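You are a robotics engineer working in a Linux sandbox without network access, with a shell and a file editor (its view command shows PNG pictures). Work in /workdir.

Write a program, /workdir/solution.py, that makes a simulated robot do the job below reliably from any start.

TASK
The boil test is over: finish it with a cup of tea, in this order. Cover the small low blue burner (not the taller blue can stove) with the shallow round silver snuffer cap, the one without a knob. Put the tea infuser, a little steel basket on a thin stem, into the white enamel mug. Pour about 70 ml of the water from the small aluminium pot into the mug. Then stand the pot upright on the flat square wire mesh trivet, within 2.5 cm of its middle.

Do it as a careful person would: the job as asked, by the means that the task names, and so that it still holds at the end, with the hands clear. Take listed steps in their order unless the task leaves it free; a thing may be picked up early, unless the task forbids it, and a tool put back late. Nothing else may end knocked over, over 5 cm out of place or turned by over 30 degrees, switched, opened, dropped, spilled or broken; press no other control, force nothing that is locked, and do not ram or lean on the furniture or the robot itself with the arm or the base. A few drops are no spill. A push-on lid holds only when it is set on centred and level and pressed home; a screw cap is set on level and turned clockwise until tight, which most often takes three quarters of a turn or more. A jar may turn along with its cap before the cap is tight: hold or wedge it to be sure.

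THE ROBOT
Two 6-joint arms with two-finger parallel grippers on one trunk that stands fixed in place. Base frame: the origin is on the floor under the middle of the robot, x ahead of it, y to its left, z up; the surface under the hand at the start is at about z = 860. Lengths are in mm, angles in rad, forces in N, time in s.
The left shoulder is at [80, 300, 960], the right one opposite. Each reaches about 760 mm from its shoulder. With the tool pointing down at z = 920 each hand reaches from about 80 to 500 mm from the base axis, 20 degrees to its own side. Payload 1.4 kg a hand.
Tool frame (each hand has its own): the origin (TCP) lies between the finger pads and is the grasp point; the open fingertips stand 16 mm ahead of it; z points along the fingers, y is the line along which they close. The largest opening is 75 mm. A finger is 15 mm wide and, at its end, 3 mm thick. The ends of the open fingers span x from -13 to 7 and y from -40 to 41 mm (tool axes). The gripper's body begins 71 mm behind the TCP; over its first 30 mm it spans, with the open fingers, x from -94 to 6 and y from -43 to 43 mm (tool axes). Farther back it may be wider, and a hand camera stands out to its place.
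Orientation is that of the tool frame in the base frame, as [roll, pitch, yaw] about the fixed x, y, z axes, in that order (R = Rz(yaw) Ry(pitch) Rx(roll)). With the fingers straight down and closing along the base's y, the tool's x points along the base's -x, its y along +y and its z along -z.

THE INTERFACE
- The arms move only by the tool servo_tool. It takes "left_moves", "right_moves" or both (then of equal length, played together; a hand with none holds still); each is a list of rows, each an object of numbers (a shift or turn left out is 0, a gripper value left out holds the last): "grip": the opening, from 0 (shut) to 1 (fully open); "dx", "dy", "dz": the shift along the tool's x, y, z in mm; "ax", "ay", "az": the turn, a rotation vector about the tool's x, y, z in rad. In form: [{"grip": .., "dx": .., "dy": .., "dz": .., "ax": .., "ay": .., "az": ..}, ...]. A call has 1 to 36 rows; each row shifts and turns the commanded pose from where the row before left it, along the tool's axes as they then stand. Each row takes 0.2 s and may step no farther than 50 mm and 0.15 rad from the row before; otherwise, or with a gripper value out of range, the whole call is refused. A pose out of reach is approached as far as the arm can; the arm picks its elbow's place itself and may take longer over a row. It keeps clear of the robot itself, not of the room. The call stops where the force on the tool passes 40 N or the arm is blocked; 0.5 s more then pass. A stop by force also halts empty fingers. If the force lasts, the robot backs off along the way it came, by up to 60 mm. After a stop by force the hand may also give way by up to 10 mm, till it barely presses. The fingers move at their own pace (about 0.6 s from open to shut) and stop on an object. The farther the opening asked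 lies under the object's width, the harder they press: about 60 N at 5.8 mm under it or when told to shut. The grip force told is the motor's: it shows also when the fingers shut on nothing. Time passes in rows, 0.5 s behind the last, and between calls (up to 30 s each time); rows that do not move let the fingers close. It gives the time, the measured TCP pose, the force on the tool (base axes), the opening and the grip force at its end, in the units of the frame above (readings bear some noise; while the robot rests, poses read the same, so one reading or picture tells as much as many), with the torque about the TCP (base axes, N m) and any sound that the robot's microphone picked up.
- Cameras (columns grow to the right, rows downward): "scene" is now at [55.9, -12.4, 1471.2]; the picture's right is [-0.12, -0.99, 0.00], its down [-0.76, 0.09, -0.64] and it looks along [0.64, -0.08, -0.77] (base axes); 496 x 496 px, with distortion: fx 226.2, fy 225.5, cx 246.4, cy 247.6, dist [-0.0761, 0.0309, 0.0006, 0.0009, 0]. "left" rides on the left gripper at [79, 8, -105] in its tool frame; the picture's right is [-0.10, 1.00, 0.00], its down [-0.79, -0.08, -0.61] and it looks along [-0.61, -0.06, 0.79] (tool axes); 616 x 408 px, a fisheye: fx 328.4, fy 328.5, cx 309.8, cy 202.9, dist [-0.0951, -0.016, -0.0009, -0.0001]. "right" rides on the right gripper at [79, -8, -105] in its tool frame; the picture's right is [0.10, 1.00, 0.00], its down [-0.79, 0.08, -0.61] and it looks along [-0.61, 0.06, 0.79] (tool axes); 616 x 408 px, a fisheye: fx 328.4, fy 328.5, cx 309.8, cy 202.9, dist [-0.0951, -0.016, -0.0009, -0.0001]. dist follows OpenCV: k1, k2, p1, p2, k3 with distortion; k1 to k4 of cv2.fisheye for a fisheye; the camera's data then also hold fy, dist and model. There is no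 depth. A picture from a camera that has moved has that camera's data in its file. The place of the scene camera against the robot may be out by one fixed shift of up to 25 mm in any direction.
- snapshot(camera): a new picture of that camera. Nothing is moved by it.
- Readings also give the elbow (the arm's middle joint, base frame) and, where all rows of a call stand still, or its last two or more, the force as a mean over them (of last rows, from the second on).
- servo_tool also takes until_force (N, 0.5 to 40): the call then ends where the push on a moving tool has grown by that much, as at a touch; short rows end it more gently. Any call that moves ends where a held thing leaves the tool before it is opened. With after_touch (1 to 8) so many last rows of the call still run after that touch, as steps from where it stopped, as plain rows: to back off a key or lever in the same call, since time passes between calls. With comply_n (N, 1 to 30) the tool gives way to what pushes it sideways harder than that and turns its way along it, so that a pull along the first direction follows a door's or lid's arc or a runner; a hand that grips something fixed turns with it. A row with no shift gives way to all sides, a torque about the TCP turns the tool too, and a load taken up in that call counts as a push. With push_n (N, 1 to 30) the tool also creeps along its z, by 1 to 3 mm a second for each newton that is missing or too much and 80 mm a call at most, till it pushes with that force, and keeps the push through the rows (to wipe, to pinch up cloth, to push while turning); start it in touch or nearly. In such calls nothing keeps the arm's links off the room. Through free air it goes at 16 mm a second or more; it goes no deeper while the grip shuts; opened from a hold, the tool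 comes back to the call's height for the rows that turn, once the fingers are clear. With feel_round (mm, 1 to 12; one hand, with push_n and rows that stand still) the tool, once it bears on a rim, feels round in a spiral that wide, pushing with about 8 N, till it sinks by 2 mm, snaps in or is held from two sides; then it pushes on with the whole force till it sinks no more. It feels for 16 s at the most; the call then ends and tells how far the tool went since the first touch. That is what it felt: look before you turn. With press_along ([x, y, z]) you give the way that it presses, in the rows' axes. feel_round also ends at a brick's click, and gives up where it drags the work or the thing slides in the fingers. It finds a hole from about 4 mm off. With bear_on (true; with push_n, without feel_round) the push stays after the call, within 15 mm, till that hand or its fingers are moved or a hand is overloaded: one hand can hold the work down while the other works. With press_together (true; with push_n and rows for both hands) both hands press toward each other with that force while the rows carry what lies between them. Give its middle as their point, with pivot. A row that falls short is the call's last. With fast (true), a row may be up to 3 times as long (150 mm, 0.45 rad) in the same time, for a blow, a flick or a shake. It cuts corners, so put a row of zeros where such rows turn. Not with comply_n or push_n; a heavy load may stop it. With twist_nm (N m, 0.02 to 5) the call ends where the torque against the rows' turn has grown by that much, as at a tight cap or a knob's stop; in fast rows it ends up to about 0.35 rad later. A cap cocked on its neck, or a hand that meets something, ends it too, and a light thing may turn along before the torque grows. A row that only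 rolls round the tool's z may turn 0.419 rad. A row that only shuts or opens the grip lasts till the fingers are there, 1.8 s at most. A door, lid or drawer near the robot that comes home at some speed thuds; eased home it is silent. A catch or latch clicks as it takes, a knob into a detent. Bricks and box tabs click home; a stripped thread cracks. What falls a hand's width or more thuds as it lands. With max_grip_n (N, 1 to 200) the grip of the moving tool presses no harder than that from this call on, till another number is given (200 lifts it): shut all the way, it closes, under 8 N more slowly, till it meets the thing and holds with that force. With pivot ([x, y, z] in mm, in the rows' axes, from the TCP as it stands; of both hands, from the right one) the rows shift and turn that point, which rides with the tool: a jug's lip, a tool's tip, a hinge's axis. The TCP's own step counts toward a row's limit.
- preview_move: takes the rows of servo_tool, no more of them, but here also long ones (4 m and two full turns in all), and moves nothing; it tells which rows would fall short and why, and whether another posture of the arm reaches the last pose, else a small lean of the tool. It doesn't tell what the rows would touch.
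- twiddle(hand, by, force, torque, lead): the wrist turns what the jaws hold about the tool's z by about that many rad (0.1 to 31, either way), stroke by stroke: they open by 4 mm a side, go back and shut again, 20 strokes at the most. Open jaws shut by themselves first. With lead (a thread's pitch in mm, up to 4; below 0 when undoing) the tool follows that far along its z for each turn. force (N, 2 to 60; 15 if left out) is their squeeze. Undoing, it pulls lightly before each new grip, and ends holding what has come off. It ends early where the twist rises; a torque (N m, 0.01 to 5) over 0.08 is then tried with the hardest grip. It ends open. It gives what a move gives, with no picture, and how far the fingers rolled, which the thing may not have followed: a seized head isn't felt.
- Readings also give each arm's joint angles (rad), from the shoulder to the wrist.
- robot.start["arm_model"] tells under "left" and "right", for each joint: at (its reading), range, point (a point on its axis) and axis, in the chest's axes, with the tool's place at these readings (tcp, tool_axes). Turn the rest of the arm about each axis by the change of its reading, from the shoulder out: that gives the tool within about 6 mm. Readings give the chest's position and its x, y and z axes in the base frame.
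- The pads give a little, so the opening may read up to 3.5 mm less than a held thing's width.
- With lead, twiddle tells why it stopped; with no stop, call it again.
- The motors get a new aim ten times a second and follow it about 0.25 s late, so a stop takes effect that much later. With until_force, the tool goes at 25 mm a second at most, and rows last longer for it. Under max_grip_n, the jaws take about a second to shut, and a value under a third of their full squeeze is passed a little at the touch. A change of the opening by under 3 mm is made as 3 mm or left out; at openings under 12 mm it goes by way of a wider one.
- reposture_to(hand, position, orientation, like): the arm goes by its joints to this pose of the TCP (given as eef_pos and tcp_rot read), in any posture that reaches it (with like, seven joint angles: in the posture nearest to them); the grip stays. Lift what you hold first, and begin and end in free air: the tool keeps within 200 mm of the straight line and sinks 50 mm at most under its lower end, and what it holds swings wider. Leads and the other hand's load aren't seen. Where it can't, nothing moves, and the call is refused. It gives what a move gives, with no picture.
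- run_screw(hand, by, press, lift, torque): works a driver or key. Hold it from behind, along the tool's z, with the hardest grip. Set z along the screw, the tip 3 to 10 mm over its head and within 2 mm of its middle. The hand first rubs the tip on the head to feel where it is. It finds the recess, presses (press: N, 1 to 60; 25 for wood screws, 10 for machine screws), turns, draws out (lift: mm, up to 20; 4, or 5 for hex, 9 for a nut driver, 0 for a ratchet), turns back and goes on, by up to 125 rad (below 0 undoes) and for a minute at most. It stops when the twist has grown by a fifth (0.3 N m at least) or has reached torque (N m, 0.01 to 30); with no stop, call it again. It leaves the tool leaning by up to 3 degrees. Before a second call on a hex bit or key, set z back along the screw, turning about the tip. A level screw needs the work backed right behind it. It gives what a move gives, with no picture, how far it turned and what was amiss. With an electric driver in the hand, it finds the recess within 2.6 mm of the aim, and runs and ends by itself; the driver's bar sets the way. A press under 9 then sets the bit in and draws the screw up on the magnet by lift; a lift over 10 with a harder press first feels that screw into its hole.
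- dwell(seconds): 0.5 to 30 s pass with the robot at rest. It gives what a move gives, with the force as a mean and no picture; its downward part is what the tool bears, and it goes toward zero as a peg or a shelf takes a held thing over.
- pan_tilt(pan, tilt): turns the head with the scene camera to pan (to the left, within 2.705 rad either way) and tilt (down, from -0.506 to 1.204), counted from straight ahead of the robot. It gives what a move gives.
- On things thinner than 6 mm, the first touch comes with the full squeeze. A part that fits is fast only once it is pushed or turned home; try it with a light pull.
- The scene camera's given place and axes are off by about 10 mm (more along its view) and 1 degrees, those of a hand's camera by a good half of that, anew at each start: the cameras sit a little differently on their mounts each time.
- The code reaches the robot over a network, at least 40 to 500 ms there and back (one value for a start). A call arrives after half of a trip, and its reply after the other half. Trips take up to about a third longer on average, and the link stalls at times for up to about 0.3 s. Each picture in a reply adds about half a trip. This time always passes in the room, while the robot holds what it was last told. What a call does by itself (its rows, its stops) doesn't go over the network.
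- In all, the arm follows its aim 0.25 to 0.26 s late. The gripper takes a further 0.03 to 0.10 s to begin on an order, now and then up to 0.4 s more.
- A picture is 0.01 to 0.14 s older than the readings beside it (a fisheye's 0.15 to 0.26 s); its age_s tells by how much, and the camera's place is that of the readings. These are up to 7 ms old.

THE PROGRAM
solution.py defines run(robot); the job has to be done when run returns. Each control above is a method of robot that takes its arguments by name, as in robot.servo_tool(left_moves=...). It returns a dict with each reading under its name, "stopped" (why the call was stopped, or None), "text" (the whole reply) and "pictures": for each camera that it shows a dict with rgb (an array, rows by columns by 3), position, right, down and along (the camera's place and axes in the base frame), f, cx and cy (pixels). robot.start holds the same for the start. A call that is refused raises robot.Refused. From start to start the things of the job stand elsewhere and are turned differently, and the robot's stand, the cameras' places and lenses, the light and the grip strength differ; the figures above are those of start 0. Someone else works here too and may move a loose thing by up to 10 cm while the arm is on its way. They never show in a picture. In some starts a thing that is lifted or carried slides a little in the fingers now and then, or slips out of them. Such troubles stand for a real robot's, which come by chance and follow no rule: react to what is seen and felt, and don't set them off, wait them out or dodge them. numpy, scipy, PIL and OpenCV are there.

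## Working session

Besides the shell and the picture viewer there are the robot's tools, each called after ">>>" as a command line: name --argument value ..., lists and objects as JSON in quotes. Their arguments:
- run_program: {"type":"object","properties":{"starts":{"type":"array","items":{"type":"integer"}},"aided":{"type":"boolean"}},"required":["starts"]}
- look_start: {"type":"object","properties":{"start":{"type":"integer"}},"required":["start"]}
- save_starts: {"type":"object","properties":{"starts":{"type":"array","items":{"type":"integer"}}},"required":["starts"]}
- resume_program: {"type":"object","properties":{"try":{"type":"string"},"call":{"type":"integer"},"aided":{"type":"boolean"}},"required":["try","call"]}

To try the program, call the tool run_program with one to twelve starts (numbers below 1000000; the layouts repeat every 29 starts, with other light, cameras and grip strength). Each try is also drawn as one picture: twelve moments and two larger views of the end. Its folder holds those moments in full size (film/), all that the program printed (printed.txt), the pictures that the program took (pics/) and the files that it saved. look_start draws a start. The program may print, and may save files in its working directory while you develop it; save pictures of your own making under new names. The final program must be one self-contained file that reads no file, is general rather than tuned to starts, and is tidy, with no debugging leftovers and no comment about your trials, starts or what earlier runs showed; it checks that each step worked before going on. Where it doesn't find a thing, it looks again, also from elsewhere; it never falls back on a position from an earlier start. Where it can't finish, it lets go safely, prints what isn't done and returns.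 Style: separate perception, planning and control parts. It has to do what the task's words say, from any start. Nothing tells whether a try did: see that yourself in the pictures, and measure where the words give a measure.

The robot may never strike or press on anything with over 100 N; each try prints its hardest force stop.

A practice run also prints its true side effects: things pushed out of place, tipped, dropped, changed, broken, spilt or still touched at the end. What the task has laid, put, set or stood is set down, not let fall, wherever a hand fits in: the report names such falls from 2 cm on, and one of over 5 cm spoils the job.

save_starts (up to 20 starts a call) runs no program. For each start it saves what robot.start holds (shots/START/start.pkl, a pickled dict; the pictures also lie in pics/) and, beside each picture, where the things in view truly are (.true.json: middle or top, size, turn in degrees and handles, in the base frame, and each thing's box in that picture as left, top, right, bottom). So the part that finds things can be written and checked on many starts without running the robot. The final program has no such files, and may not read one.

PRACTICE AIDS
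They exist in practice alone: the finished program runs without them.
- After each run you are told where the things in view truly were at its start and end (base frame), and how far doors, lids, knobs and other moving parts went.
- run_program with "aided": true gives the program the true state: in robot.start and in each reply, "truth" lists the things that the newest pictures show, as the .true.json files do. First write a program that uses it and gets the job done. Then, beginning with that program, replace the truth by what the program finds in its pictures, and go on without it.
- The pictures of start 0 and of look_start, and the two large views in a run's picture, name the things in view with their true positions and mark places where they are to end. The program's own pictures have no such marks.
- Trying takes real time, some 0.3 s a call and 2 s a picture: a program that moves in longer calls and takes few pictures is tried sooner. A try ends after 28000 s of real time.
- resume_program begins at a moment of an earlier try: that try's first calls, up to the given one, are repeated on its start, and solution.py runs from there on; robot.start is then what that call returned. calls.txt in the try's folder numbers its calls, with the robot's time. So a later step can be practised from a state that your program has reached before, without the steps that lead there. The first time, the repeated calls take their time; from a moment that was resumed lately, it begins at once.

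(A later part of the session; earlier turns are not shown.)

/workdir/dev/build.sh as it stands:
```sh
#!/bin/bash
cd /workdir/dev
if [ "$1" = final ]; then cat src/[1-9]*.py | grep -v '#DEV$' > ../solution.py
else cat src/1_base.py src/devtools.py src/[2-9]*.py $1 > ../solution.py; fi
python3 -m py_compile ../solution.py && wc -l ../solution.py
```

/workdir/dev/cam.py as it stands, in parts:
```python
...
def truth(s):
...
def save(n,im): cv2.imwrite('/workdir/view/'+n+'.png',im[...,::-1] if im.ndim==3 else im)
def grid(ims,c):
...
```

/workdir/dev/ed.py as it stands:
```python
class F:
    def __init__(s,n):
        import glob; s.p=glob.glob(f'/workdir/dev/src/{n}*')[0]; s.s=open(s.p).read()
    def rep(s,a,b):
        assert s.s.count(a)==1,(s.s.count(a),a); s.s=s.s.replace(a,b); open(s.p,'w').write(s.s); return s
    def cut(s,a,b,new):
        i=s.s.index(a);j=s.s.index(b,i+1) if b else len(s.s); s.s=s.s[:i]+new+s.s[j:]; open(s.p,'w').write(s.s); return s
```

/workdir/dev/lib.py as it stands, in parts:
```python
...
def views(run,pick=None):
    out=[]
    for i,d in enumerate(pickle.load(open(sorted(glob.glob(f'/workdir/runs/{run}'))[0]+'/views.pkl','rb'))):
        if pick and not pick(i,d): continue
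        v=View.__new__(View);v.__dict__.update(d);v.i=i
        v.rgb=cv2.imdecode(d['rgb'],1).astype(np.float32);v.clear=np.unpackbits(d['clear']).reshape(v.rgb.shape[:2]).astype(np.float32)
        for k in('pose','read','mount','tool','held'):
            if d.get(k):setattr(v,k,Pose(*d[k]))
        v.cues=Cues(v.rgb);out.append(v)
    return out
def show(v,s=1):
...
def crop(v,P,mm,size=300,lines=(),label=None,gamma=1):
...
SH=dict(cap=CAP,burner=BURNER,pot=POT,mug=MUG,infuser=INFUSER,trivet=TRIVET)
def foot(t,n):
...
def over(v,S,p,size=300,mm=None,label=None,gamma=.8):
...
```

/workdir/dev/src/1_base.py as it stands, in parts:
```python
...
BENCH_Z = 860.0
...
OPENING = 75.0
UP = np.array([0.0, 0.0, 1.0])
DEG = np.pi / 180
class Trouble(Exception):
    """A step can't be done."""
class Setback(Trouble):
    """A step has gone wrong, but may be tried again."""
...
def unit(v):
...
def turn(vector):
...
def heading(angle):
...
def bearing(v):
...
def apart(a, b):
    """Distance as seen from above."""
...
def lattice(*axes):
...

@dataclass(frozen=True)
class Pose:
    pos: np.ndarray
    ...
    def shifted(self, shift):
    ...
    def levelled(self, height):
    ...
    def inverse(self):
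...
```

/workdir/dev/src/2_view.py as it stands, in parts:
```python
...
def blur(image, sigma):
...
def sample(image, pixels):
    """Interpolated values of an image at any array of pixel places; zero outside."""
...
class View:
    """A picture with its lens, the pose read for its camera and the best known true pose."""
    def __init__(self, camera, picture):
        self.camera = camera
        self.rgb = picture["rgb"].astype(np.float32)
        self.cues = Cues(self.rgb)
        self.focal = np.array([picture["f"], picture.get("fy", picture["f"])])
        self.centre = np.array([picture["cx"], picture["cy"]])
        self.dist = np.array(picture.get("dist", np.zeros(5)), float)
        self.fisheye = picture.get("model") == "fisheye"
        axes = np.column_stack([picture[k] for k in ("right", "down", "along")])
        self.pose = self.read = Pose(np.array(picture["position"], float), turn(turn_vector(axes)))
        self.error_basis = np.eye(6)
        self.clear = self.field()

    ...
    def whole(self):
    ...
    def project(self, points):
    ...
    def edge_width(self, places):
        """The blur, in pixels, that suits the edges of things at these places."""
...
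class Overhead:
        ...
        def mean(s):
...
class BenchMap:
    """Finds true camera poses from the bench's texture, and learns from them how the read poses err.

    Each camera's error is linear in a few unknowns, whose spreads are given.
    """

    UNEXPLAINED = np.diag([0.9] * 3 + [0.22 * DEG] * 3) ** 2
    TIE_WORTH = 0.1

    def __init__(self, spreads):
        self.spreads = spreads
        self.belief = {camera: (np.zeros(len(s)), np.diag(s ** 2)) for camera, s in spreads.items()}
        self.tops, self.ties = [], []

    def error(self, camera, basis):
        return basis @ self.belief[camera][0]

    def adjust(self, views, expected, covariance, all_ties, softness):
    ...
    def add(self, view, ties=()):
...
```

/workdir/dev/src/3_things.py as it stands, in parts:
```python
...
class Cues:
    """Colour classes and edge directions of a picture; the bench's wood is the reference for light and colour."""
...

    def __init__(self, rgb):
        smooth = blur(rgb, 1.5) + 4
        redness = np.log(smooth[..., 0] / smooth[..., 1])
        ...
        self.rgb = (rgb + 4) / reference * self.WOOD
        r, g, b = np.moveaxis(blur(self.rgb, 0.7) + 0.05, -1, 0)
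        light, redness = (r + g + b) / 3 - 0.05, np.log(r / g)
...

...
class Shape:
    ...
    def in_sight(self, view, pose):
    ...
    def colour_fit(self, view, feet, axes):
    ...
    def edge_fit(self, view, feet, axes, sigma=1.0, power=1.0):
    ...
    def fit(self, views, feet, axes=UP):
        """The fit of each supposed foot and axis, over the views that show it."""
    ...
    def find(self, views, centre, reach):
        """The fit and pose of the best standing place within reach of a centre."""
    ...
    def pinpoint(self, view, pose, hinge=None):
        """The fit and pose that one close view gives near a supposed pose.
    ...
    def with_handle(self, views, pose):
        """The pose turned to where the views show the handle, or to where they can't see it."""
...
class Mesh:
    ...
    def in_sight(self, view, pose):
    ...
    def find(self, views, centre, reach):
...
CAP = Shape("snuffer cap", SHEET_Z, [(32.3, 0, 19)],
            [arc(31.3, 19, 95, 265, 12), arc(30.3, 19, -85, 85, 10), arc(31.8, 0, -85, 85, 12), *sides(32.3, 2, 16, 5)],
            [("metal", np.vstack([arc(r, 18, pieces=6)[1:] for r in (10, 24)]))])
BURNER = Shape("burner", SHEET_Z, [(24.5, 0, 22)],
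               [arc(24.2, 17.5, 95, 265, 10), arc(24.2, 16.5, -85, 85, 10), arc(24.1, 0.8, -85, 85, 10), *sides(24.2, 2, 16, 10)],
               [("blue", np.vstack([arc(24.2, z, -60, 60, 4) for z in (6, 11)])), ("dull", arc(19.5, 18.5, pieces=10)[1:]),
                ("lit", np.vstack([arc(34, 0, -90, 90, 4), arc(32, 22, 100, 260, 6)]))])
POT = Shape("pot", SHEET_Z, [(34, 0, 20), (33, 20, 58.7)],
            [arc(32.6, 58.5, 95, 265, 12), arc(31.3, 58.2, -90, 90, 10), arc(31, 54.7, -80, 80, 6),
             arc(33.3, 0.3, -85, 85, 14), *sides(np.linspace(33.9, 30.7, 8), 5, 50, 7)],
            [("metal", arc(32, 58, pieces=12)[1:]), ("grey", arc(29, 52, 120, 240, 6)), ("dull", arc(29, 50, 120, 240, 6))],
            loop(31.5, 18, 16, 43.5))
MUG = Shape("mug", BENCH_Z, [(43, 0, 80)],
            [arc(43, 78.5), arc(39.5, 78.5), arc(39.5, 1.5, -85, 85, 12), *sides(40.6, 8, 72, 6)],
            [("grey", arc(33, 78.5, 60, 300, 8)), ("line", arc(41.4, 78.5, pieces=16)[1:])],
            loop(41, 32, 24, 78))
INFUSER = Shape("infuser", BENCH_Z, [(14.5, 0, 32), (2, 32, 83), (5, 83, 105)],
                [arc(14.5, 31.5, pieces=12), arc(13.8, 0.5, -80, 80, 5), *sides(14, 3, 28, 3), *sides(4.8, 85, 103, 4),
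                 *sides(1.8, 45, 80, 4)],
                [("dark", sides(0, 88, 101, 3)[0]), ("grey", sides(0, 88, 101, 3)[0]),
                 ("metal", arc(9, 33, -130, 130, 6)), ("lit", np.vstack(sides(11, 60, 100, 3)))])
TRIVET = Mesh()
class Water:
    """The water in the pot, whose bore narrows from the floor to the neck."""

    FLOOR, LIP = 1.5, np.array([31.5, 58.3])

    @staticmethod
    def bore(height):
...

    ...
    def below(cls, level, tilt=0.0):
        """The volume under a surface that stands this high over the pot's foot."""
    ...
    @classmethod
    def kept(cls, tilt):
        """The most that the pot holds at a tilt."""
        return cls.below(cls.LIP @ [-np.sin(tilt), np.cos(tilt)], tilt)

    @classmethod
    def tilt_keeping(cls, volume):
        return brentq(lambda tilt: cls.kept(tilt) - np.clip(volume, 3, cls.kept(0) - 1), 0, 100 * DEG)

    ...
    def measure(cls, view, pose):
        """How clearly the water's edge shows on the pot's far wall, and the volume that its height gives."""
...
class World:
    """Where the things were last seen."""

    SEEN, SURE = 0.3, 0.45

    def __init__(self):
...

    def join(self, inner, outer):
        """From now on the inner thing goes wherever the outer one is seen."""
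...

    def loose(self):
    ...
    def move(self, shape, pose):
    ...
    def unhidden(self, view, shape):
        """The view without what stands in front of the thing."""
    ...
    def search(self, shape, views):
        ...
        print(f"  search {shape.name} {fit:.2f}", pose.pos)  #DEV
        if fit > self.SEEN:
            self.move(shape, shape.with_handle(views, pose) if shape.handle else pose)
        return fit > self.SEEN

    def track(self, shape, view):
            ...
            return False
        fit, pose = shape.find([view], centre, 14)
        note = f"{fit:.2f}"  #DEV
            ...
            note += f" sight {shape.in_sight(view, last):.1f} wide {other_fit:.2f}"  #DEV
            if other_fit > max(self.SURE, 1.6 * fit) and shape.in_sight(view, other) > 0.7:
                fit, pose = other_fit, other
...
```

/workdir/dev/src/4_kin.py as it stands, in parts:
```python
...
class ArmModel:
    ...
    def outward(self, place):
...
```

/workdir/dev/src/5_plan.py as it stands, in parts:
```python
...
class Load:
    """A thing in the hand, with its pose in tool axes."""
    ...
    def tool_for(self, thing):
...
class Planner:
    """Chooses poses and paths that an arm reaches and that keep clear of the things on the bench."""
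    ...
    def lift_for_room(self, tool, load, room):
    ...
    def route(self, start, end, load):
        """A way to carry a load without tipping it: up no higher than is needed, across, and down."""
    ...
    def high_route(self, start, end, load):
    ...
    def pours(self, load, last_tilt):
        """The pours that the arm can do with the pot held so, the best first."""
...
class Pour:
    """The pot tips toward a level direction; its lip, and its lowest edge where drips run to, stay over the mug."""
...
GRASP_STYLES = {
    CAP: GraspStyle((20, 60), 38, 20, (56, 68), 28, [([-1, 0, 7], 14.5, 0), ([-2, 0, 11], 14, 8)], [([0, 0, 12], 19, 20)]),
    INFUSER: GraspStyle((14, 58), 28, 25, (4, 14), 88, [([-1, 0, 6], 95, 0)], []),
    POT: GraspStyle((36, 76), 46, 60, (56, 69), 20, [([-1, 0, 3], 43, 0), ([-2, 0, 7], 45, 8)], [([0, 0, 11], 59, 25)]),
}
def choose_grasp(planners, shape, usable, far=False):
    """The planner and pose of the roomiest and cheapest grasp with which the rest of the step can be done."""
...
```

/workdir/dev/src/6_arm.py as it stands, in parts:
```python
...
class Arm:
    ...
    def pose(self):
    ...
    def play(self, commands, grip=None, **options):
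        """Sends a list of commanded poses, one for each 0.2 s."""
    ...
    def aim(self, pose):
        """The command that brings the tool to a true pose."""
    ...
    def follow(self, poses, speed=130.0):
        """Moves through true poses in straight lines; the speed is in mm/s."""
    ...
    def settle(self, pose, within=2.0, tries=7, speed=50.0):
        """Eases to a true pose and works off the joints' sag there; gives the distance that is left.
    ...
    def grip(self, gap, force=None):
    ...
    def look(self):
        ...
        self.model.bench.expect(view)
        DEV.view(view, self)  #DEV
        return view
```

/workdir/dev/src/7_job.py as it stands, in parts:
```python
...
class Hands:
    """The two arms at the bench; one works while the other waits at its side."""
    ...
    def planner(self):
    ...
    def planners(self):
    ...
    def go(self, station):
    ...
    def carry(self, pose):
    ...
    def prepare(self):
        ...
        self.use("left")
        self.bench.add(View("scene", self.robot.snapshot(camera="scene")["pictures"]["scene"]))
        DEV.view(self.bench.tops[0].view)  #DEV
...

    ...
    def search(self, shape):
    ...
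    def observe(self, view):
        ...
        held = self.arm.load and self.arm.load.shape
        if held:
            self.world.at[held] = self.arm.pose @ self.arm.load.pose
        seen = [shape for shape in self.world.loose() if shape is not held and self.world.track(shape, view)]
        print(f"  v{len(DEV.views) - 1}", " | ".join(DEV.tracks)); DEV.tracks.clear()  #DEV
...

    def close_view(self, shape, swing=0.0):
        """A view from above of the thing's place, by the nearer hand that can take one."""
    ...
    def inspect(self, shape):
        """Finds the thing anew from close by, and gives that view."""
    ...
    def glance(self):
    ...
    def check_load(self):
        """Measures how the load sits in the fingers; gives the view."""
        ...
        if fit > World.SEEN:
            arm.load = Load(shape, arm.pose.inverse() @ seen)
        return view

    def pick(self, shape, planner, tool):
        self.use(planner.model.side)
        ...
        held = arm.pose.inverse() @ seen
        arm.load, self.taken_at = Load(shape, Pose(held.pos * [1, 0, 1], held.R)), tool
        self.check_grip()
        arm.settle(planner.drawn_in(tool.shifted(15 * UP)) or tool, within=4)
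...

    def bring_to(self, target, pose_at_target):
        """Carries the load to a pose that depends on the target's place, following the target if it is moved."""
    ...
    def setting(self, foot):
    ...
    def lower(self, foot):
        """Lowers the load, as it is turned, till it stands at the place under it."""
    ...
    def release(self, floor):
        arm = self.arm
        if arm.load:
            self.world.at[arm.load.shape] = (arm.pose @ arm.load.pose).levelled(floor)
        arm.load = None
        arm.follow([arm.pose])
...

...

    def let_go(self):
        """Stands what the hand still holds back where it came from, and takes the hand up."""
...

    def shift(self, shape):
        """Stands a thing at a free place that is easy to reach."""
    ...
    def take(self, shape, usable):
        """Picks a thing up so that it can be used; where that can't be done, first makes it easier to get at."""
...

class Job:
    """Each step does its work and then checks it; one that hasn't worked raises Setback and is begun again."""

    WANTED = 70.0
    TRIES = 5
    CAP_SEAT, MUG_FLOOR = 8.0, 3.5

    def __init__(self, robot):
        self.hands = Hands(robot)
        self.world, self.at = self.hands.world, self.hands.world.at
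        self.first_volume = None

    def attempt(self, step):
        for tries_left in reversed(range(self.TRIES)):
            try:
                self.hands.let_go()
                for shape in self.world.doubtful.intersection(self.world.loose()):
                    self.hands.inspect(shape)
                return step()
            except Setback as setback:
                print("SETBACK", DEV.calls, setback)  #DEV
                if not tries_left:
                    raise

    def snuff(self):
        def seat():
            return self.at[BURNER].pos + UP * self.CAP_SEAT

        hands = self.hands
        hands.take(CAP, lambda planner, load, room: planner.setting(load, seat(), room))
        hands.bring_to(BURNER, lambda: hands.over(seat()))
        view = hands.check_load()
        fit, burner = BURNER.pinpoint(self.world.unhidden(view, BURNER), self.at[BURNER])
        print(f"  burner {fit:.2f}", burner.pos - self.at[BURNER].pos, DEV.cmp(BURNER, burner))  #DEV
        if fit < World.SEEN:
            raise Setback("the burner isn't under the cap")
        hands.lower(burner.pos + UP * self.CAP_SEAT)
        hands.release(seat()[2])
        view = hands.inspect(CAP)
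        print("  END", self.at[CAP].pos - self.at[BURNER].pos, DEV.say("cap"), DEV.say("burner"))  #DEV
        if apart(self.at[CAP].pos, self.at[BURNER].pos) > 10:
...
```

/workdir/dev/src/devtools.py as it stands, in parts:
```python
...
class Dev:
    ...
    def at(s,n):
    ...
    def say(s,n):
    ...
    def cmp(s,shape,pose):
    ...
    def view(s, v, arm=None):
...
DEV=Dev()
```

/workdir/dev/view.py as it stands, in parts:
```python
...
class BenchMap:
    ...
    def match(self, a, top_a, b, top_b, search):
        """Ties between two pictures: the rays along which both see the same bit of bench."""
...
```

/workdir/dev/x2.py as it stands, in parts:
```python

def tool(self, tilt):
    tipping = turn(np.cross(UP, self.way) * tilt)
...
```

View /workdir/view/a.png

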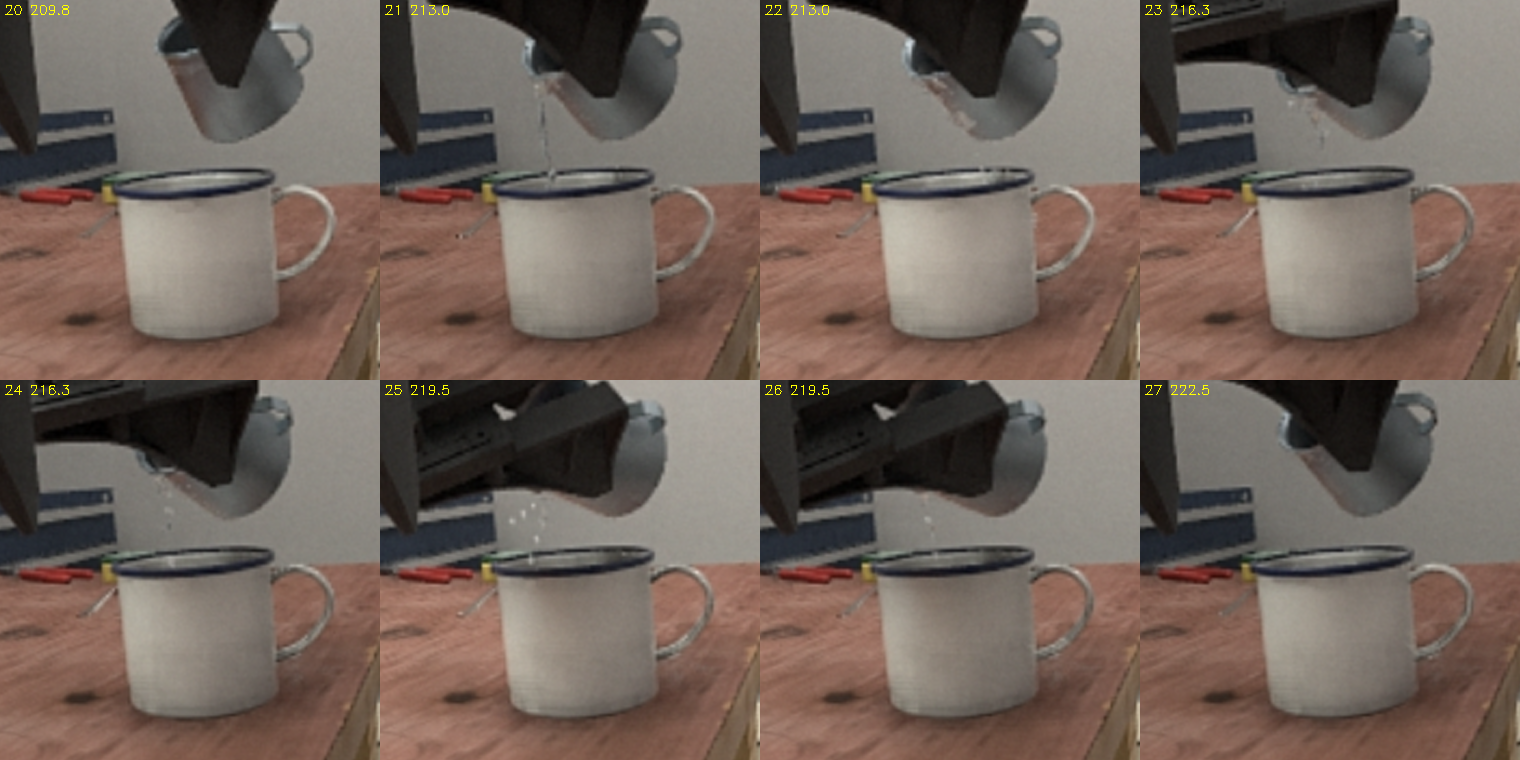

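```bash
cd /workdir/dev; grep -E 'search|\|' ../runs/018_start34/log.txt | cut -c1-170; cat > t4.py <<'E'
from lib import *
V=views('018_start34',lambda i,d:i in(15,16,17,18))
ims=[]
for v in V:
    ims.append(show(v,.62))
    smooth=blur(v.rgb,1.5)+4;redness=np.log(smooth[...,0]/smooth[...,1]);wood=(redness>.15)&(redness<.6)&(smooth[...,0]>70);print(wood.sum(),np.median(smooth[wood],0))
for v in V:
    c=v.cues.classes;ims.append(cv2.resize((255*np.dstack([c['grey'],c['metal'],c['line']])).astype(np.uint8)[::-1,::-1],None,fx=.62,fy=.62,interpolation=cv2.INTER_AREA))
    if v.load:
        p=v.tool@v.held;w=v.whole();print(POT.colour_fit(w,p.pos[None],p.z),POT.edge_fit(w,p.pos[None],p.z,1.5))
save('a',grid(ims,4))
E
python3 t4.py
```

```text
  search mug 0.65 [ 405.  -286.5  860. ]
  search pot 0.68 [ 680.5 -117.5  861.5]
  search burner 0.79 [660.   -5.  861.5]
  search snuffer cap 0.51 [642.   88.5 861.5]
  search infuser 0.31 [374.  112.5 860. ]
  search trivet 0.81 [508. -34. 860.]
  v11 pot 0.58 [0 0] | bur 0.86 [0 0] | snu 0.44 sight 1.0 wide 0.44 [-2 -4]
  v14 mug 0.65 [-4  0] | snu 0.75 [-2  0] | tri 0.59 [0 0]
  v15 pot 0.61 [0 0] | bur 0.86 [0 0] | snu 0.46 [ 0 -2]
  v18 mug 0.00 sight 0.8 wide 0.11 [-14 -14] | bur 0.58 [-1 -6] | snu 0.48 [-4 -4] | inf 0.00 sight 1.0 wide 0.00 [-14 -14] | tri 0.19 sight 1.0 wide 0.19 [1 0]
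113840 [194.56 150.67 130.12]
104720 [181.44 146.64 128.26]
98180 [159.72 129.01 113.25]
166492 [176.97 135.05 115.35]
[0.23] (array([0.5]), array([1.], dtype=float32))
[0.36] (array([0.54]), array([1.], dtype=float32))
```

View /workdir/view/a.png

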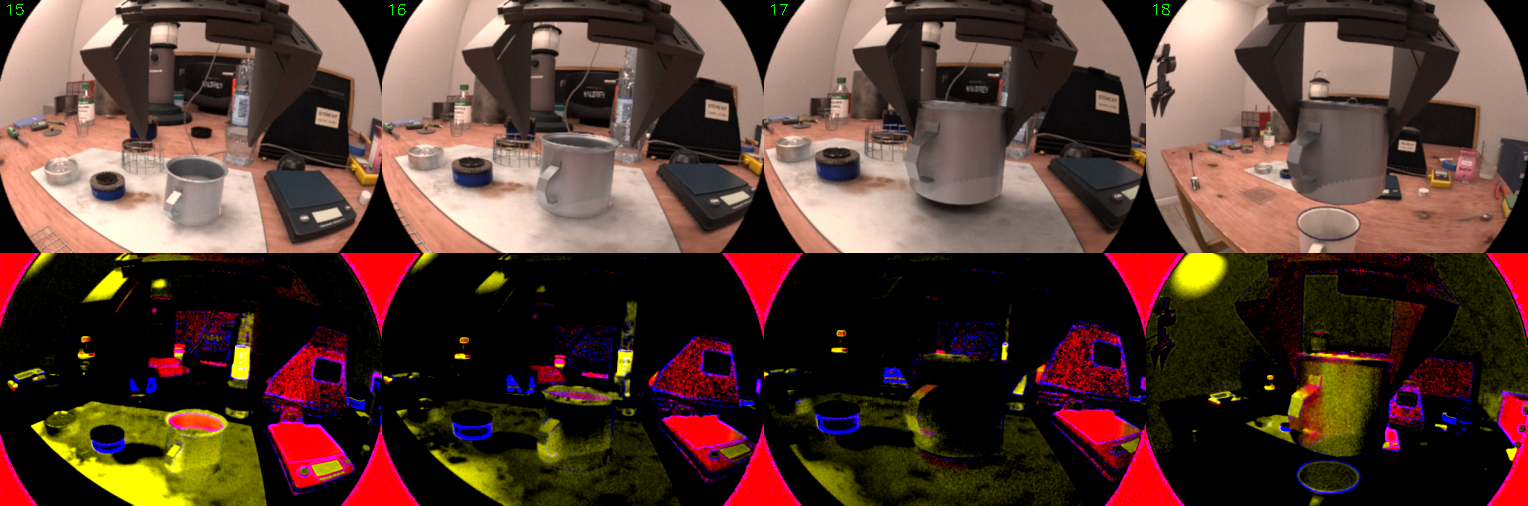

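```bash
cd /workdir/dev; ls ../runs/*/views.pkl | xargs ls -la | awk '{print $5,$9}'; cat > t4.py <<'E'
from lib import *
G=lattice(np.arange(330,561,10.),np.arange(-400,401,10.),[860.])
for r in('018_start34','010*'):
  for v in views(r,lambda i,d:i<24):
    px=v.project(G);ok=sample(v.clear,px)>.99
    w=np.median(sample(v.rgb,px)[ok],0)+4 if ok.sum()>20 else np.ones(3)
    fin=np.median(v.rgb[340:380,280:340].reshape(-1,3),0)
    print(v.i,v.camera[0],ok.sum(),w[1].round(),np.log(w[[0,2]]/w[1]),fin[1],end=' | ')
  print()
E
python3 t4.py
```

```text
18051962 ../runs/006_start0/views.pkl
11375179 ../runs/007_start4/views.pkl
7034313 ../runs/008_start14/views.pkl
27223083 ../runs/009_start14/views.pkl
21760228 ../runs/010_start5/views.pkl
5 ../runs/011_start5/views.pkl
14213790 ../runs/012_start5/views.pkl
5 ../runs/013_start5/views.pkl
5 ../runs/013_start6/views.pkl
5 ../runs/013_start7/views.pkl
5 ../runs/013_start8/views.pkl
6968387 ../runs/014_start5/views.pkl
12174254 ../runs/015_start5/views.pkl
5 ../runs/016_start5/views.pkl
5 ../runs/017_start5/views.pkl
7875542 ../runs/018_start34/views.pkl
14086494 ../runs/018_start5/views.pkl
0 s 1944 129.0 [ 0.25 -0.09] 79.0 | 1 l 1696 146.0 [ 0.27 -0.09] 24.0 | 2 l 1287 144.0 [ 0.27 -0.08] 51.0 | 3 l 780 151.0 [ 0.27 -0.08] 206.0 | 4 l 1079 145.0 [ 0.27 -0.09] 181.0 | 5 l 516 143.0 [ 0.28 -0.09] 184.0 | 6 r 1777 133.0 [ 0.42 -0.19] 48.0 | 7 r 1322 136.0 [ 0.43 -0.19] 21.0 | 8 r 816 137.0 [ 0.43 -0.19] 173.0 | 9 r 1181 122.0 [ 0.43 -0.19] 142.0 | 10 r 505 148.0 [ 0.43 -0.19] 166.0 | 11 r 116 155.0 [ 0.42 -0.19] 144.0 | 12 r 768 148.0 [ 0.43 -0.19] 182.0 | 13 r 0 1.0 [0. 0.] 177.0 | 14 r 1498 144.0 [ 0.42 -0.19] 17.0 | 15 r 105 164.0 [ 0.42 -0.19] 154.0 | 16 r 21 152.0 [ 0.43 -0.19] 151.0 | 17 r 0 1.0 [0. 0.] 35.0 | 18 r 1734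 137.0 [ 0.41 -0.18] 46.0 | 
0 s 1944 126.0 [ 0.2  -0.03] 66.0 | 1 l 1687 120.0 [ 0.29 -0.15] 19.0 | 2 l 1269 110.0 [ 0.29 -0.15] 36.0 | 3 l 788 109.0 [ 0.29 -0.15] 156.0 | 4 l 1092 126.0 [ 0.29 -0.15] 163.0 | 5 l 521 109.0 [ 0.3  -0.15] 146.0 | 6 r 1729 118.0 [ 0.25 -0.06] 39.0 | 7 r 1265 118.0 [ 0.25 -0.07] 25.0 | 8 r 791 110.0 [ 0.25 -0.06] 29.0 | 9 r 1092 122.0 [ 0.25 -0.06] 32.0 | 10 r 425 119.0 [ 0.26 -0.06] 30.0 | 11 r 462 115.0 [ 0.25 -0.06] 31.0 | 12 l 277 106.0 [ 0.28 -0.14] 139.0 | 13 l 117 124.0 [ 0.26 -0.13] 27.0 | 14 l 107 125.0 [ 0.28 -0.15] 31.0 | 15 l 227 110.0 [ 0.3  -0.15] 143.0 | 16 l 217 123.0 [ 0.3  -0.15] 165.0 | 17 l 416 110.0 [ 0.29 -0.14] 154.0 | 18 l 233 122.0 [ 0.3  -0.14] 160.0 | 19 l 311 124.0 [ 0.28 -0.14] 160.0 | 20 l 163 126.0 [ 0.28 -0.13] 26.0 | 21 l 106 118.0 [ 0.29 -0.13] 29.0 | 22 l 77 123.0 [ 0.28 -0.14] 30.0 | 23 l 76 123.0 [ 0.28 -0.13] 30.0 | 
```

```bash
cd /workdir/dev; python3 - <<'E'
from ed import F
f=F(3)
f.cut('''    def __init__(self, rgb):
        smooth = blur''','''        r, g, b =''','''    def __init__(self, rgb, wood):
        self.rgb = (rgb + 4) / (wood + 4) * self.WOOD
''')
f=F(2)
f.rep('''        self.cues = Cues(self.rgb)
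''','''        self.cues = None
''')
f.rep('''    TIE_WORTH = 0.1
''','''    TIE_WORTH = 0.1
    MOSTLY_BARE = lattice(np.arange(330, 561, 10), np.arange(-400, 401, 10), [BENCH_Z])
''')
f.rep('''        self.tops, self.ties = [], []
''','''        self.tops, self.ties, self.wood = [], [], {}

    def balance(self, view):
        """Gives the view its cues, by the colour that the bench's wood had in that camera's first view."""
        if view.camera not in self.wood:
            pixels = view.project(self.MOSTLY_BARE)
            self.wood[view.camera] = np.median(sample(view.rgb, pixels)[sample(view.clear, pixels) > 0.99], axis=0)
        view.cues = Cues(view.rgb, self.wood[view.camera])
        return view
''')
F(6).rep('''        DEV.view(view, self)  #DEV
        return view''','''        DEV.view(view, self)  #DEV
        return self.model.bench.balance(view)''')
F(7).rep('''self.bench.add(View("scene", self.robot.snapshot(camera="scene")["pictures"]["scene"]))''','''self.bench.add(self.bench.balance(View("scene", self.robot.snapshot(camera="scene")["pictures"]["scene"])))''')
s=open('lib.py').read()
s=s.replace("    out=[]\n","    out=[];B=BenchMap({})\n").replace("if pick and not pick(i,d): continue","if pick and not pick(i,d) and d['camera'] in B.wood: continue").replace("v.cues=Cues(v.rgb);out.append(v)","B.balance(v)\n        if not pick or pick(i,d): out.append(v)")
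open('lib.py','w').write(s)
E
cat > t4.py <<'E'
from lib import *
ims=[]
for r in('018_start34','010*','009*','007*','006*'):
    V=views(r,lambda i,d:i<11 and d['tag'][:4] in('find','','surv'));o=[]
    T=truth(int(re.sub(r'.*start','',glob.glob('/workdir/runs/'+r)[0]))%29) if (re:=__import__('re')) else 0
    for n,S in SH.items():
        f,p=S.find(V,foot(T[Dev.N[n]],n),45);o.append(f'{n} {f:.2f}')
        if n=='infuser' and r=='018_start34':
            for v in V:
                if S.in_sight(v,p)>.3: ims.append(over(v,S,p,250,label=f"{v.i} c{S.colour_fit(v,p.pos[None],UP)[0]:.2f} e{S.edge_fit(v,p.pos[None],UP,float(v.edge_width(p.pos)))[0][0]:.2f} f{S.fit([v],p.pos[None])[0]:.2f}"))
    print(r,len(V),*o)
save('a',grid(ims,6))
E
python3 t4.py
```

```text
018_start34 11 cap 0.60 burner 0.78 pot 0.70 mug 0.63 infuser 0.42 trivet 0.80
010* 11 cap 0.60 burner 0.79 pot 0.71 mug 0.64 infuser 0.57 trivet 0.79
009* 11 cap 0.54 burner 0.74 pot 0.65 mug 0.57 infuser 0.61 trivet 0.79
007* 11 cap 0.64 burner 0.75 pot 0.67 mug 0.59 infuser 0.51 trivet 0.80
006* 11 cap 0.65 burner 0.75 pot 0.74 mug 0.62 infuser 0.58 trivet 0.77
```

View /workdir/view/a.png

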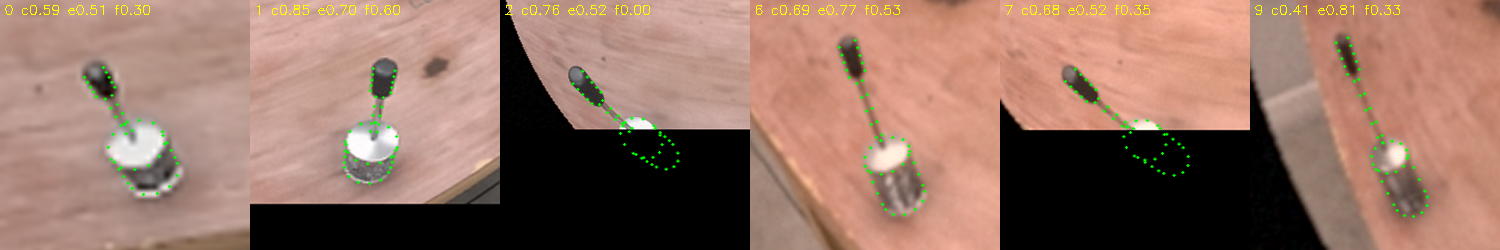

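```bash
cd /workdir/dev; cat > t4.py <<'E'
from lib import *
for t,left in((66,43.3),(68,37),(76,27.2)):
    t*=DEG;print(Water.kept(t).round(1),brentq(lambda H:Water.below(Water.LIP@[-np.sin(t),np.cos(t)]+H,t)-left,0,20))
V={v.i:v for v in views('010*',lambda i,d:i in(27,33,41,42,51,48,25,46))}
m=MUG.find([V[27]],np.array([410,-290,860.]),30)[1]
for i in(33,51): print('inf',i,*(lambda r:(r[0],r[1].pos-m.pos))(INFUSER.find([V[i]],m.pos+3.5*UP,24)))
for r,ids in(('010*',(41,42)),('018_start5',(19,28))):
  for v in views(r,lambda i,d:i in ids):
    W=World();W.at[MUG]=m;W.at[POT]=v.tool@v.held;u=W.unhidden(v,MUG)
    o=[]
    for d in([0,0,0],[25,0,0],[0,25,0],[-25,0,0],[0,-25,0],[0,-60,0],[-60,0,0]):
        f,p=MUG.pinpoint(u,m.shifted(np.array(d)));e,s=MUG.edge_fit(u,p.pos[None],UP,1.5);o.append(f'{f:.2f} e{e[0]*max(s[0],.75)/s[0]:.2f} s{s[0]:.2f} {(p.pos-m.pos).round()}')
    print(r,v.i,*o,sep=' | ')
v=V[48];W=World();W.at[POT]=POT.find([v],np.array([510,-34,862.]),20)[1];W.at[TRIVET]=Pose(np.array([510,-34,860.]),np.eye(3))
u=W.unhidden(v,TRIVET);f,p=TRIVET.find([u],W.at[TRIVET].pos,126);print('trivet',f,p.pos-W.at[POT].pos,TRIVET.in_sight(u,p))
v=V[25];W=World();W.at[CAP]=CAP.find([v],np.array([660,-4,870.]),20)[1];W.at[BURNER]=W.at[CAP].shifted(-8.5*UP)
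for u in(v,W.unhidden(v,BURNER)):f,p=BURNER.find([u],W.at[BURNER].pos,126);print('burner',f,p.pos-W.at[CAP].pos)
A=views('018_start5',lambda i,d:i>=34)
save('a',grid([show(v,.8) for v in A[:3]]+[crop(V[48],[510,-34,870],90,326),][:0],3))
E
python3 t4.py | sed 's/  */ /g;s/\[ /[/g'
```

```text
28.6 4.784588790491843
25.0 4.110799060070258
12.8 5.740221367207385
inf 33 0.6907648247523931 [11. 14.5 3.5]
inf 51 0.17158919010998763 [-26. 20. 3.5]
010* | 41 | 0.60 e0.87 s0.62 [-2. 2. 1.] | 0.35 e0.58 s0.62 [6. -4. -3.] | 0.51 e0.75 s0.59 [-10. 5. 9.] | 0.72 e0.92 s0.60 [-6. 3. 6.] | 0.07 e0.22 s0.70 [9. -28. -8.] | 0.03 e0.23 s0.81 [-10. -66. 15.] | 0.04 e0.66 s0.12 [-64. -6. -13.]
010* | 42 | 0.58 e0.82 s0.64 [0. 3. -1.] | 0.19 e0.38 s0.56 [11. -2. -6.] | 0.17 e0.40 s0.62 [4. 14. -4.] | 0.13 e0.31 s0.72 [-16. 1. 4.] | 0.05 e0.17 s0.74 [-9. -17. -4.] | 0.04 e0.23 s0.94 [-5. -61. 0.] | 0.05 e0.20 s0.75 [-53. -7. 3.]
018_start5 | 19 | 0.51 e0.84 s0.54 [-1. 4. 0.] | 0.51 e0.84 s0.54 [-1. 4. 0.] | 0.30 e0.58 s0.54 [6. 16. -6.] | 0.52 e0.80 s0.53 [-6. 3. 4.] | 0.04 e0.18 s0.54 [-5. -18. 6.] | 0.03 e0.23 s0.47 [1. -70. -12.] | 0.08 e0.42 s0.32 [-67. 11. -12.]
018_start5 | 28 | 0.59 e0.83 s0.62 [-1. 3. -2.] | 0.07 e0.34 s0.47 [22. 12. 5.] | 0.27 e0.51 s0.65 [14. 15. -28.] | 0.11 e0.39 s0.78 [-16. 5. -4.] | 0.04 e0.14 s0.73 [-3. -14. -6.] | 0.02 e0.18 s0.57 [-2. -71. -6.] | 0.07 e0.34 s0.94 [-50. 0. -0.]
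trivet 0.6640717387199402 [-2. 0.5 -2. ] 0.3293208
burner 0.15151851244272008 [-121.5 -35.5 -8.5]
burner 0.15151851244272008 [-121.5 -35.5 -8.5]
```

View /workdir/view/a.png

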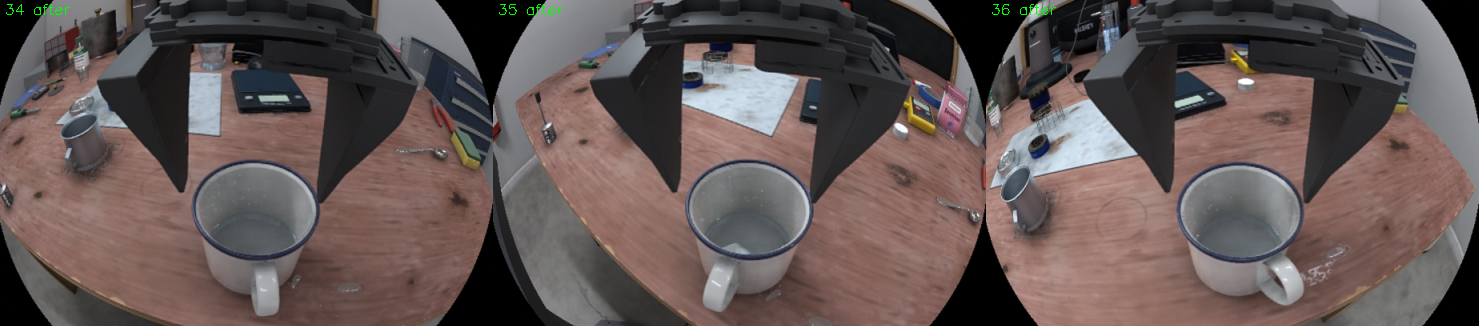

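```bash
cd /workdir/dev; python3 - <<'E'
from ed import F
f=F(3)
f.rep('''    FLOOR, LIP = 1.5, np.array([31.5, 58.3])
''','''    FLOOR, LIP = 1.5, np.array([31.5, 58.3])
    HEAD = 5.8  # how high the water still stands over the lip when its flow dies down
''')
f.rep('''np.cos(tilt)], tilt)''','''np.cos(tilt)] + head, tilt)''').rep('def kept(cls, tilt):','def kept(cls, tilt, head):')
f.rep('''    def tilt_keeping(cls, volume):
        return brentq(lambda tilt: cls.kept(tilt) - np.clip(volume, 3, cls.kept(0) - 1), 0, 100 * DEG)''','''    def tilt_keeping(cls, volume, head=HEAD):
        ends = 0, 95 * DEG
        volume = np.clip(volume, cls.kept(ends[1], head), cls.kept(ends[0], head))
        return brentq(lambda tilt: cls.kept(tilt, head) - volume, *ends)''')
f.rep('''    SEEN, SURE = 0.3, 0.45
''','''    FAINT, SEEN, SURE = 0.22, 0.3, 0.45
''')
f.cut('''        if fit > self.SEEN:
            self.move(shape, shape.with_handle''','''        fit, pose = shape.find([view], centre, 14)''','''        if fit > self.FAINT:
            self.move(shape, shape.with_handle(views, pose) if shape.handle else pose)
        return fit > self.FAINT

    def track(self, shape, view, sight=0.6):
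        """Looks for the thing at its place, and round about if it should show there but doesn't; tells if it shows."""
        last = self.at[shape]
        centre = last.pos
        view = self.unhidden(view, shape)
        if shape.in_sight(view, last) < sight:
            return False
''')
f.rep('shape.in_sight(view, other) > 0.7','shape.in_sight(view, other) > sight + 0.1')
f=F(5)
f.cut('''    def tool(self, tilt):''','''@dataclass(frozen=True)
class GraspStyle''','''    STEP = 2.4 * DEG

    def tool(self, tilt, ahead=16.0):
        """The tool's pose at a tilt, with the lip so far past the mug's middle."""
        tipping = turn(np.cross(UP, self.way) * tilt)
        lip = self.planner.things[MUG].pos + UP * MUG.height + self.way * ahead
        pot = Pose(lip - tipping @ (self.way * Water.LIP[0] + UP * Water.LIP[1]), tipping @ self.upright)
        tool = self.load.tool_for(pot)
        return tool.shifted(UP * self.planner.lift_for_room(tool, self.load, 10))

    def stroke(self, first, last):
        """A pose for each row: brisk enough for the stream to leave the lip, farther ahead while it dies down, and back."""
        tilts = np.linspace(first, last, min(int((last - first) / self.STEP) + 2, 26))[1:]
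        return ([self.tool(tilt) for tilt in tilts] + [self.tool(last, ahead) for ahead in (17, 19, 21, 23, 23, 23, 23)]
                + [self.tool(last - back * DEG, 23) for back in (5, 12, 19, 25)])


''')
f=F(7)
f.rep('''    def pick(self, shape''','''    def confirm(self, target):
        """Measures the load and what is under it in one view."""
        view, supposed = self.check_load(), self.world.at[target]
        fit, seen = target.pinpoint(self.world.unhidden(view, target), supposed)
        print(f"  confirm {fit:.2f}", seen.pos - supposed.pos, DEV.cmp(target, seen))  #DEV
        if fit < World.SEEN or np.linalg.norm(seen.pos - supposed.pos) > 14:
            self.world.doubtful.add(target)
            raise Setback(f"the {target.name} isn't under the {self.arm.load.shape.name}")
        return seen

    def pick(self, shape''')
f.rep('''            arm.load = Load(shape, arm.pose.inverse() @ seen)
        return view''','''            arm.load = Load(shape, arm.pose.inverse() @ seen)
        self.world.at[shape] = arm.pose @ arm.load.pose
        return view''')
f.rep('''        if held:
            self.world.at[held] = self.arm.pose @ self.arm.load.pose
''','')
f.cut('''    def let_go(self):''','''    def shift(''','''    def level(self):
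        """Turns a tipped load upright."""
        arm = self.arm
        axis = (arm.pose @ arm.load.pose).z
        if axis[2] < np.cos(15 * DEG):
            arm.follow([arm.pose + np.r_[18 * UP, unit(np.cross(axis, UP)) * np.arccos(axis[2])]], 110)

    def let_go(self):
        """Stands what the hand still holds back where it came from."""
        arm, load = self.arm, self.arm.load
        if load:
            self.world.doubtful.add(load.shape)
            arm.play([arm.command] * 3)
            if arm.gap > GRASP_STYLES[load.shape].gaps[0]:
                self.level()
                tool = load.tool_for(self.taken_at)
                if apart(arm.pose.pos, tool.pos) > 10:
                    arm.follow(self.planner.route(arm.pose, tool, load) or self.planner.high_route(arm.pose, tool, load), 60)
                arm.settle(tool, tries=3)
            self.release(load.shape.floor)
        elif arm.gap < OPENING - 3:
            arm.grip(OPENING)

''')
f.rep('''held.R)), tool
''','''held.R)), seen
''')
f.rep('''        if arm.load:
            self.world.at[arm.load.shape] = (arm.pose @ arm.load.pose).levelled(floor)
''','''        self.world.at[arm.load.shape] = (arm.pose @ arm.load.pose).levelled(floor)
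''')
f.cut('''class Job:''',None,'''class Job:
    """Each step does its work and then checks it; one that hasn't worked raises Setback and is begun again."""

    WANTED, TOO_LITTLE = 70.0, 62.0
    TRIES = 6
    CAP_SEAT, MUG_FLOOR = 8.0, 3.5

    def __init__(self, robot):
        self.hands = Hands(robot)
        self.world, self.at = self.hands.world, self.hands.world.at
        self.poured, self.before_pour, self.extra_tilt = 0.0, None, 0.0

    def attempt(self, step):
        for tries_left in reversed(range(self.TRIES)):
            try:
                self.hands.let_go()
                for shape in filter(self.world.doubtful.__contains__, self.world.loose()):
                    self.hands.inspect(shape)
                return step()
            except Setback as setback:
                print("SETBACK", DEV.calls, setback)  #DEV
                if not tries_left:
                    raise

    def snuff(self):
        def seat():
            return self.at[BURNER].pos + UP * self.CAP_SEAT

        hands = self.hands
        hands.take(CAP, lambda planner, load, room: planner.setting(load, seat(), room))
        hands.bring_to(BURNER, lambda: hands.over(seat()))
        hands.lower(hands.confirm(BURNER).pos + UP * self.CAP_SEAT)
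        hands.release(seat()[2])
        uncovered = self.world.track(BURNER, hands.inspect(CAP), sight=0)
        print("  END", self.at[CAP].pos - self.at[BURNER].pos, DEV.tracks.pop(), DEV.say("cap"), DEV.say("burner"))  #DEV
        if uncovered or apart(self.at[CAP].pos, self.at[BURNER].pos) > 14:
            raise Setback("the cap isn't on the burner")
        self.world.join(BURNER, CAP)

    def infuse(self):
        def seat():
            return self.at[MUG].pos + UP * self.MUG_FLOOR + out_of_stream

        hands = self.hands
        hands.glance()
        pouring = choose_grasp(hands.planners(), POT, self.can_serve(75 * DEG))
        out_of_stream = -17 * heading((pouring[0] if pouring else hands.arms["right"]).model.outward(self.at[MUG].pos))
        hands.take(INFUSER, lambda planner, load, room: planner.setting(load, seat(), room))
        hands.bring_to(MUG, lambda: hands.over(seat()))
        hands.lower(seat())
        hands.release(seat()[2])
        seen = self.world.track(INFUSER, hands.inspect(MUG), sight=0)
        print("  END", DEV.tracks.pop(), DEV.say("infuser"), DEV.say("mug"))  #DEV
        if not seen or apart(self.at[INFUSER].pos, self.at[MUG].pos) > MUG.radius - INFUSER.radius:
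            raise Setback("the infuser isn't in the mug")
        self.world.join(INFUSER, MUG)

    def trivet_top(self):
        return self.at[TRIVET].pos + UP * TRIVET.height

    def can_serve(self, tilt):
        return lambda planner, load, room: (planner.setting(load, self.trivet_top(), room)
                                            and (not tilt or next(planner.pours(load, tilt), None)))

    def measure_pot(self):
        """The volume in the pot, or None if no two views agree on it; also finds its handle, and the trivet."""
        views, volumes = [], []
        for swing in np.array([0, 25, -25, 12, -12, 40, -40]) * DEG:
            views.append(self.hands.close_view(POT, swing) if swing else self.hands.inspect(POT))
            clarity, volume = Water.measure(views[-1], POT.pinpoint(views[-1], self.at[POT])[1])
            print(f"  water {clarity:.2f} {volume:.1f}", end="")  #DEV
            volumes += [volume] * int(clarity > 0.35)
            agreeing = [volume for volume in volumes if abs(volume - np.median(volumes)) < 3]
            if len(views) > 2 and len(agreeing) > 1:
                break
        self.at[POT] = POT.with_handle(views, self.at[POT])
        print(" handle", round(bearing(self.at[POT].R[:, 0]) / DEG) - 120, DEV.say("pot"))  #DEV
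        if apart(self.at[POT].pos, self.at[TRIVET].pos) < TRIVET.radius:
            self.world.track(TRIVET, views[0], sight=0)
            print("  END", DEV.tracks.pop(), self.at[POT].pos - self.at[TRIVET].pos, DEV.say("trivet"))  #DEV
        return np.mean(agreeing) if len(agreeing) > 1 else None

    def pour(self, volume, last_tilt):
        def best():
            plan = next(hands.planner.pours(arm.load, last_tilt), None)
            if plan is None:
                raise Setback("the pot can't be poured as it is held")
            return plan

        hands, arm = self.hands, self.hands.arm
        first_tilt = Water.tilt_keeping(volume, head=-3)
        hands.bring_to(MUG, lambda: best().tool(0))
        plan = best()
        print(f"pour c{DEV.calls} {first_tilt / DEG:.1f} {last_tilt / DEG:.1f} way {bearing(plan.way) / DEG:.0f} hand {bearing(plan.tool(0).z) / DEG:.0f}")  #DEV
        hands.carry(plan.tool(0))
        arm.follow([plan.tool(tilt) for tilt in np.linspace(0, first_tilt, 6)], 60)
        arm.settle(plan.tool(first_tilt))
        things = {**self.at, MUG: hands.confirm(MUG)}
        plan = Pour(Planner(arm.model, things, [POT]), arm.load, plan.upright, plan.way)
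        arm.settle(plan.tool(first_tilt))
        self.before_pour = volume
        arm.play([arm.aim(tool) for tool in plan.stroke(first_tilt, last_tilt)])
        hands.check_load()  #DEV
        hands.level()

    def serve(self):
        """Pours what is still missing and stands the pot on the trivet, till both are seen to be done."""
        hands = self.hands
        for _ in range(4):
            volume = self.measure_pot()
            if self.before_pour is not None:
                self.poured = self.WANTED if volume is None else self.poured + self.before_pour - volume
                print("  POURED", self.poured)  #DEV
                self.before_pour = None
            enough = self.poured > self.TOO_LITTLE
            if enough and apart(self.at[POT].pos, self.at[TRIVET].pos) < 16:
                DEV.tag = "after"; hands.close_view(MUG)  #DEV
                return
            if not enough and volume is None:
                raise Setback("the water in the pot can't be made out")
            tilt = 0 if enough else Water.tilt_keeping(volume + self.poured - self.WANTED)
            hands.take(POT, self.can_serve(tilt))
            if tilt:
                self.pour(volume, tilt)
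            hands.bring_to(TRIVET, lambda: hands.over(self.trivet_top()))
            hands.lower(self.trivet_top())
            hands.release(self.trivet_top()[2])
        raise Trouble(f"{self.poured:.0f} ml are poured")


def run(robot):
    job = Job(robot)
    steps = [("find the things", job.hands.prepare), ("cover the burner", job.snuff),
             ("put the infuser into the mug", job.infuse), ("pour the water and stand the pot on the trivet", job.serve)]
    try:
        while steps:
            DEV.tag = steps[0][0][:5]; print("==", steps[0][0], DEV.calls, DEV.t)  #DEV
            job.attempt(steps[0][1])
            steps.pop(0)
    except (Trouble, robot.Refused) as trouble:
        print(f"Not done: {'; '.join(name for name, _ in steps)} ({trouble})")
    try:
        job.hands.let_go()
        job.hands.go(Hands.PARK)
    except (Trouble, robot.Refused) as trouble:
        print(f"Not done: take the hands clear ({trouble})")
_run = run  #DEV
def run(robot): DEV.run(_run, robot)  #DEV
''')
f.rep('self.poured, self.before_pour, self.extra_tilt = 0.0, None, 0.0','self.poured, self.before_pour = 0.0, None')
E
cat > sm.py <<'E'
import sys,glob,re
for d in sorted(glob.glob(f'/workdir/runs/{sys.argv[1]}*')):
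    L=open(d+'/log.txt').read();print('##',d.split('/')[-1],'search',*re.findall(r'search .*? (\d\.\d\d)',L),'unlocated',len(re.findall(r' v\d+ \w+ False',L)),'mount',*re.findall(r'mount \w+ (\S+)',L))
    o=[]
    for l in L.split('\n'):
        l=re.sub(r' +',' ',l).replace('[ ','[').replace(' ]',']').replace('.0,',',').replace('.0]',']')
        if m:=re.search(r'v(\d+) (ready) (\S+) (\[.*?\])',l): o.append(f'rdy {m[3]} {m[4]}')
        elif m:=re.search(r'confirm (\S+) (\[.*?\])',l): o.append(f'cfm {m[1]} {m[2]}')
        elif m:=re.search(r'v(\d+) load (\S+) gap (\S+) \[(.*?)\]',l):
            x=[float(t) for t in m[4].split()];o.append(f'L{m[2][1:]}'+(f' v{m[1]}{x}' if max(map(abs,x))>3 else ''))
        elif m:=re.match(r' (shut \S+|down) (\[.*?\])',l):
            x=[float(t) for t in m[2][1:-1].split()]
            if max(map(abs,x))>3: o.append(m[1]+m[2])
        elif re.match(r'pick|shift|pour|SETBACK|Not done| STOP| SOUND| POURED|\w*Error',l): o.append(l.strip()[:150].replace('lean ','l').replace('swing ','s'))
        elif l.startswith(' water'): o.append(l.replace(' water ',' w')[:130])
        elif l.startswith(' END'): o.append(re.sub(r' yaw \S+','',l.strip()))
        elif l.startswith('==') and o: print(' ',' ; '.join(o));o=[]
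    print(' ',' ; '.join(o))
E
./build.sh
```

```text
1799 ../solution.py
```

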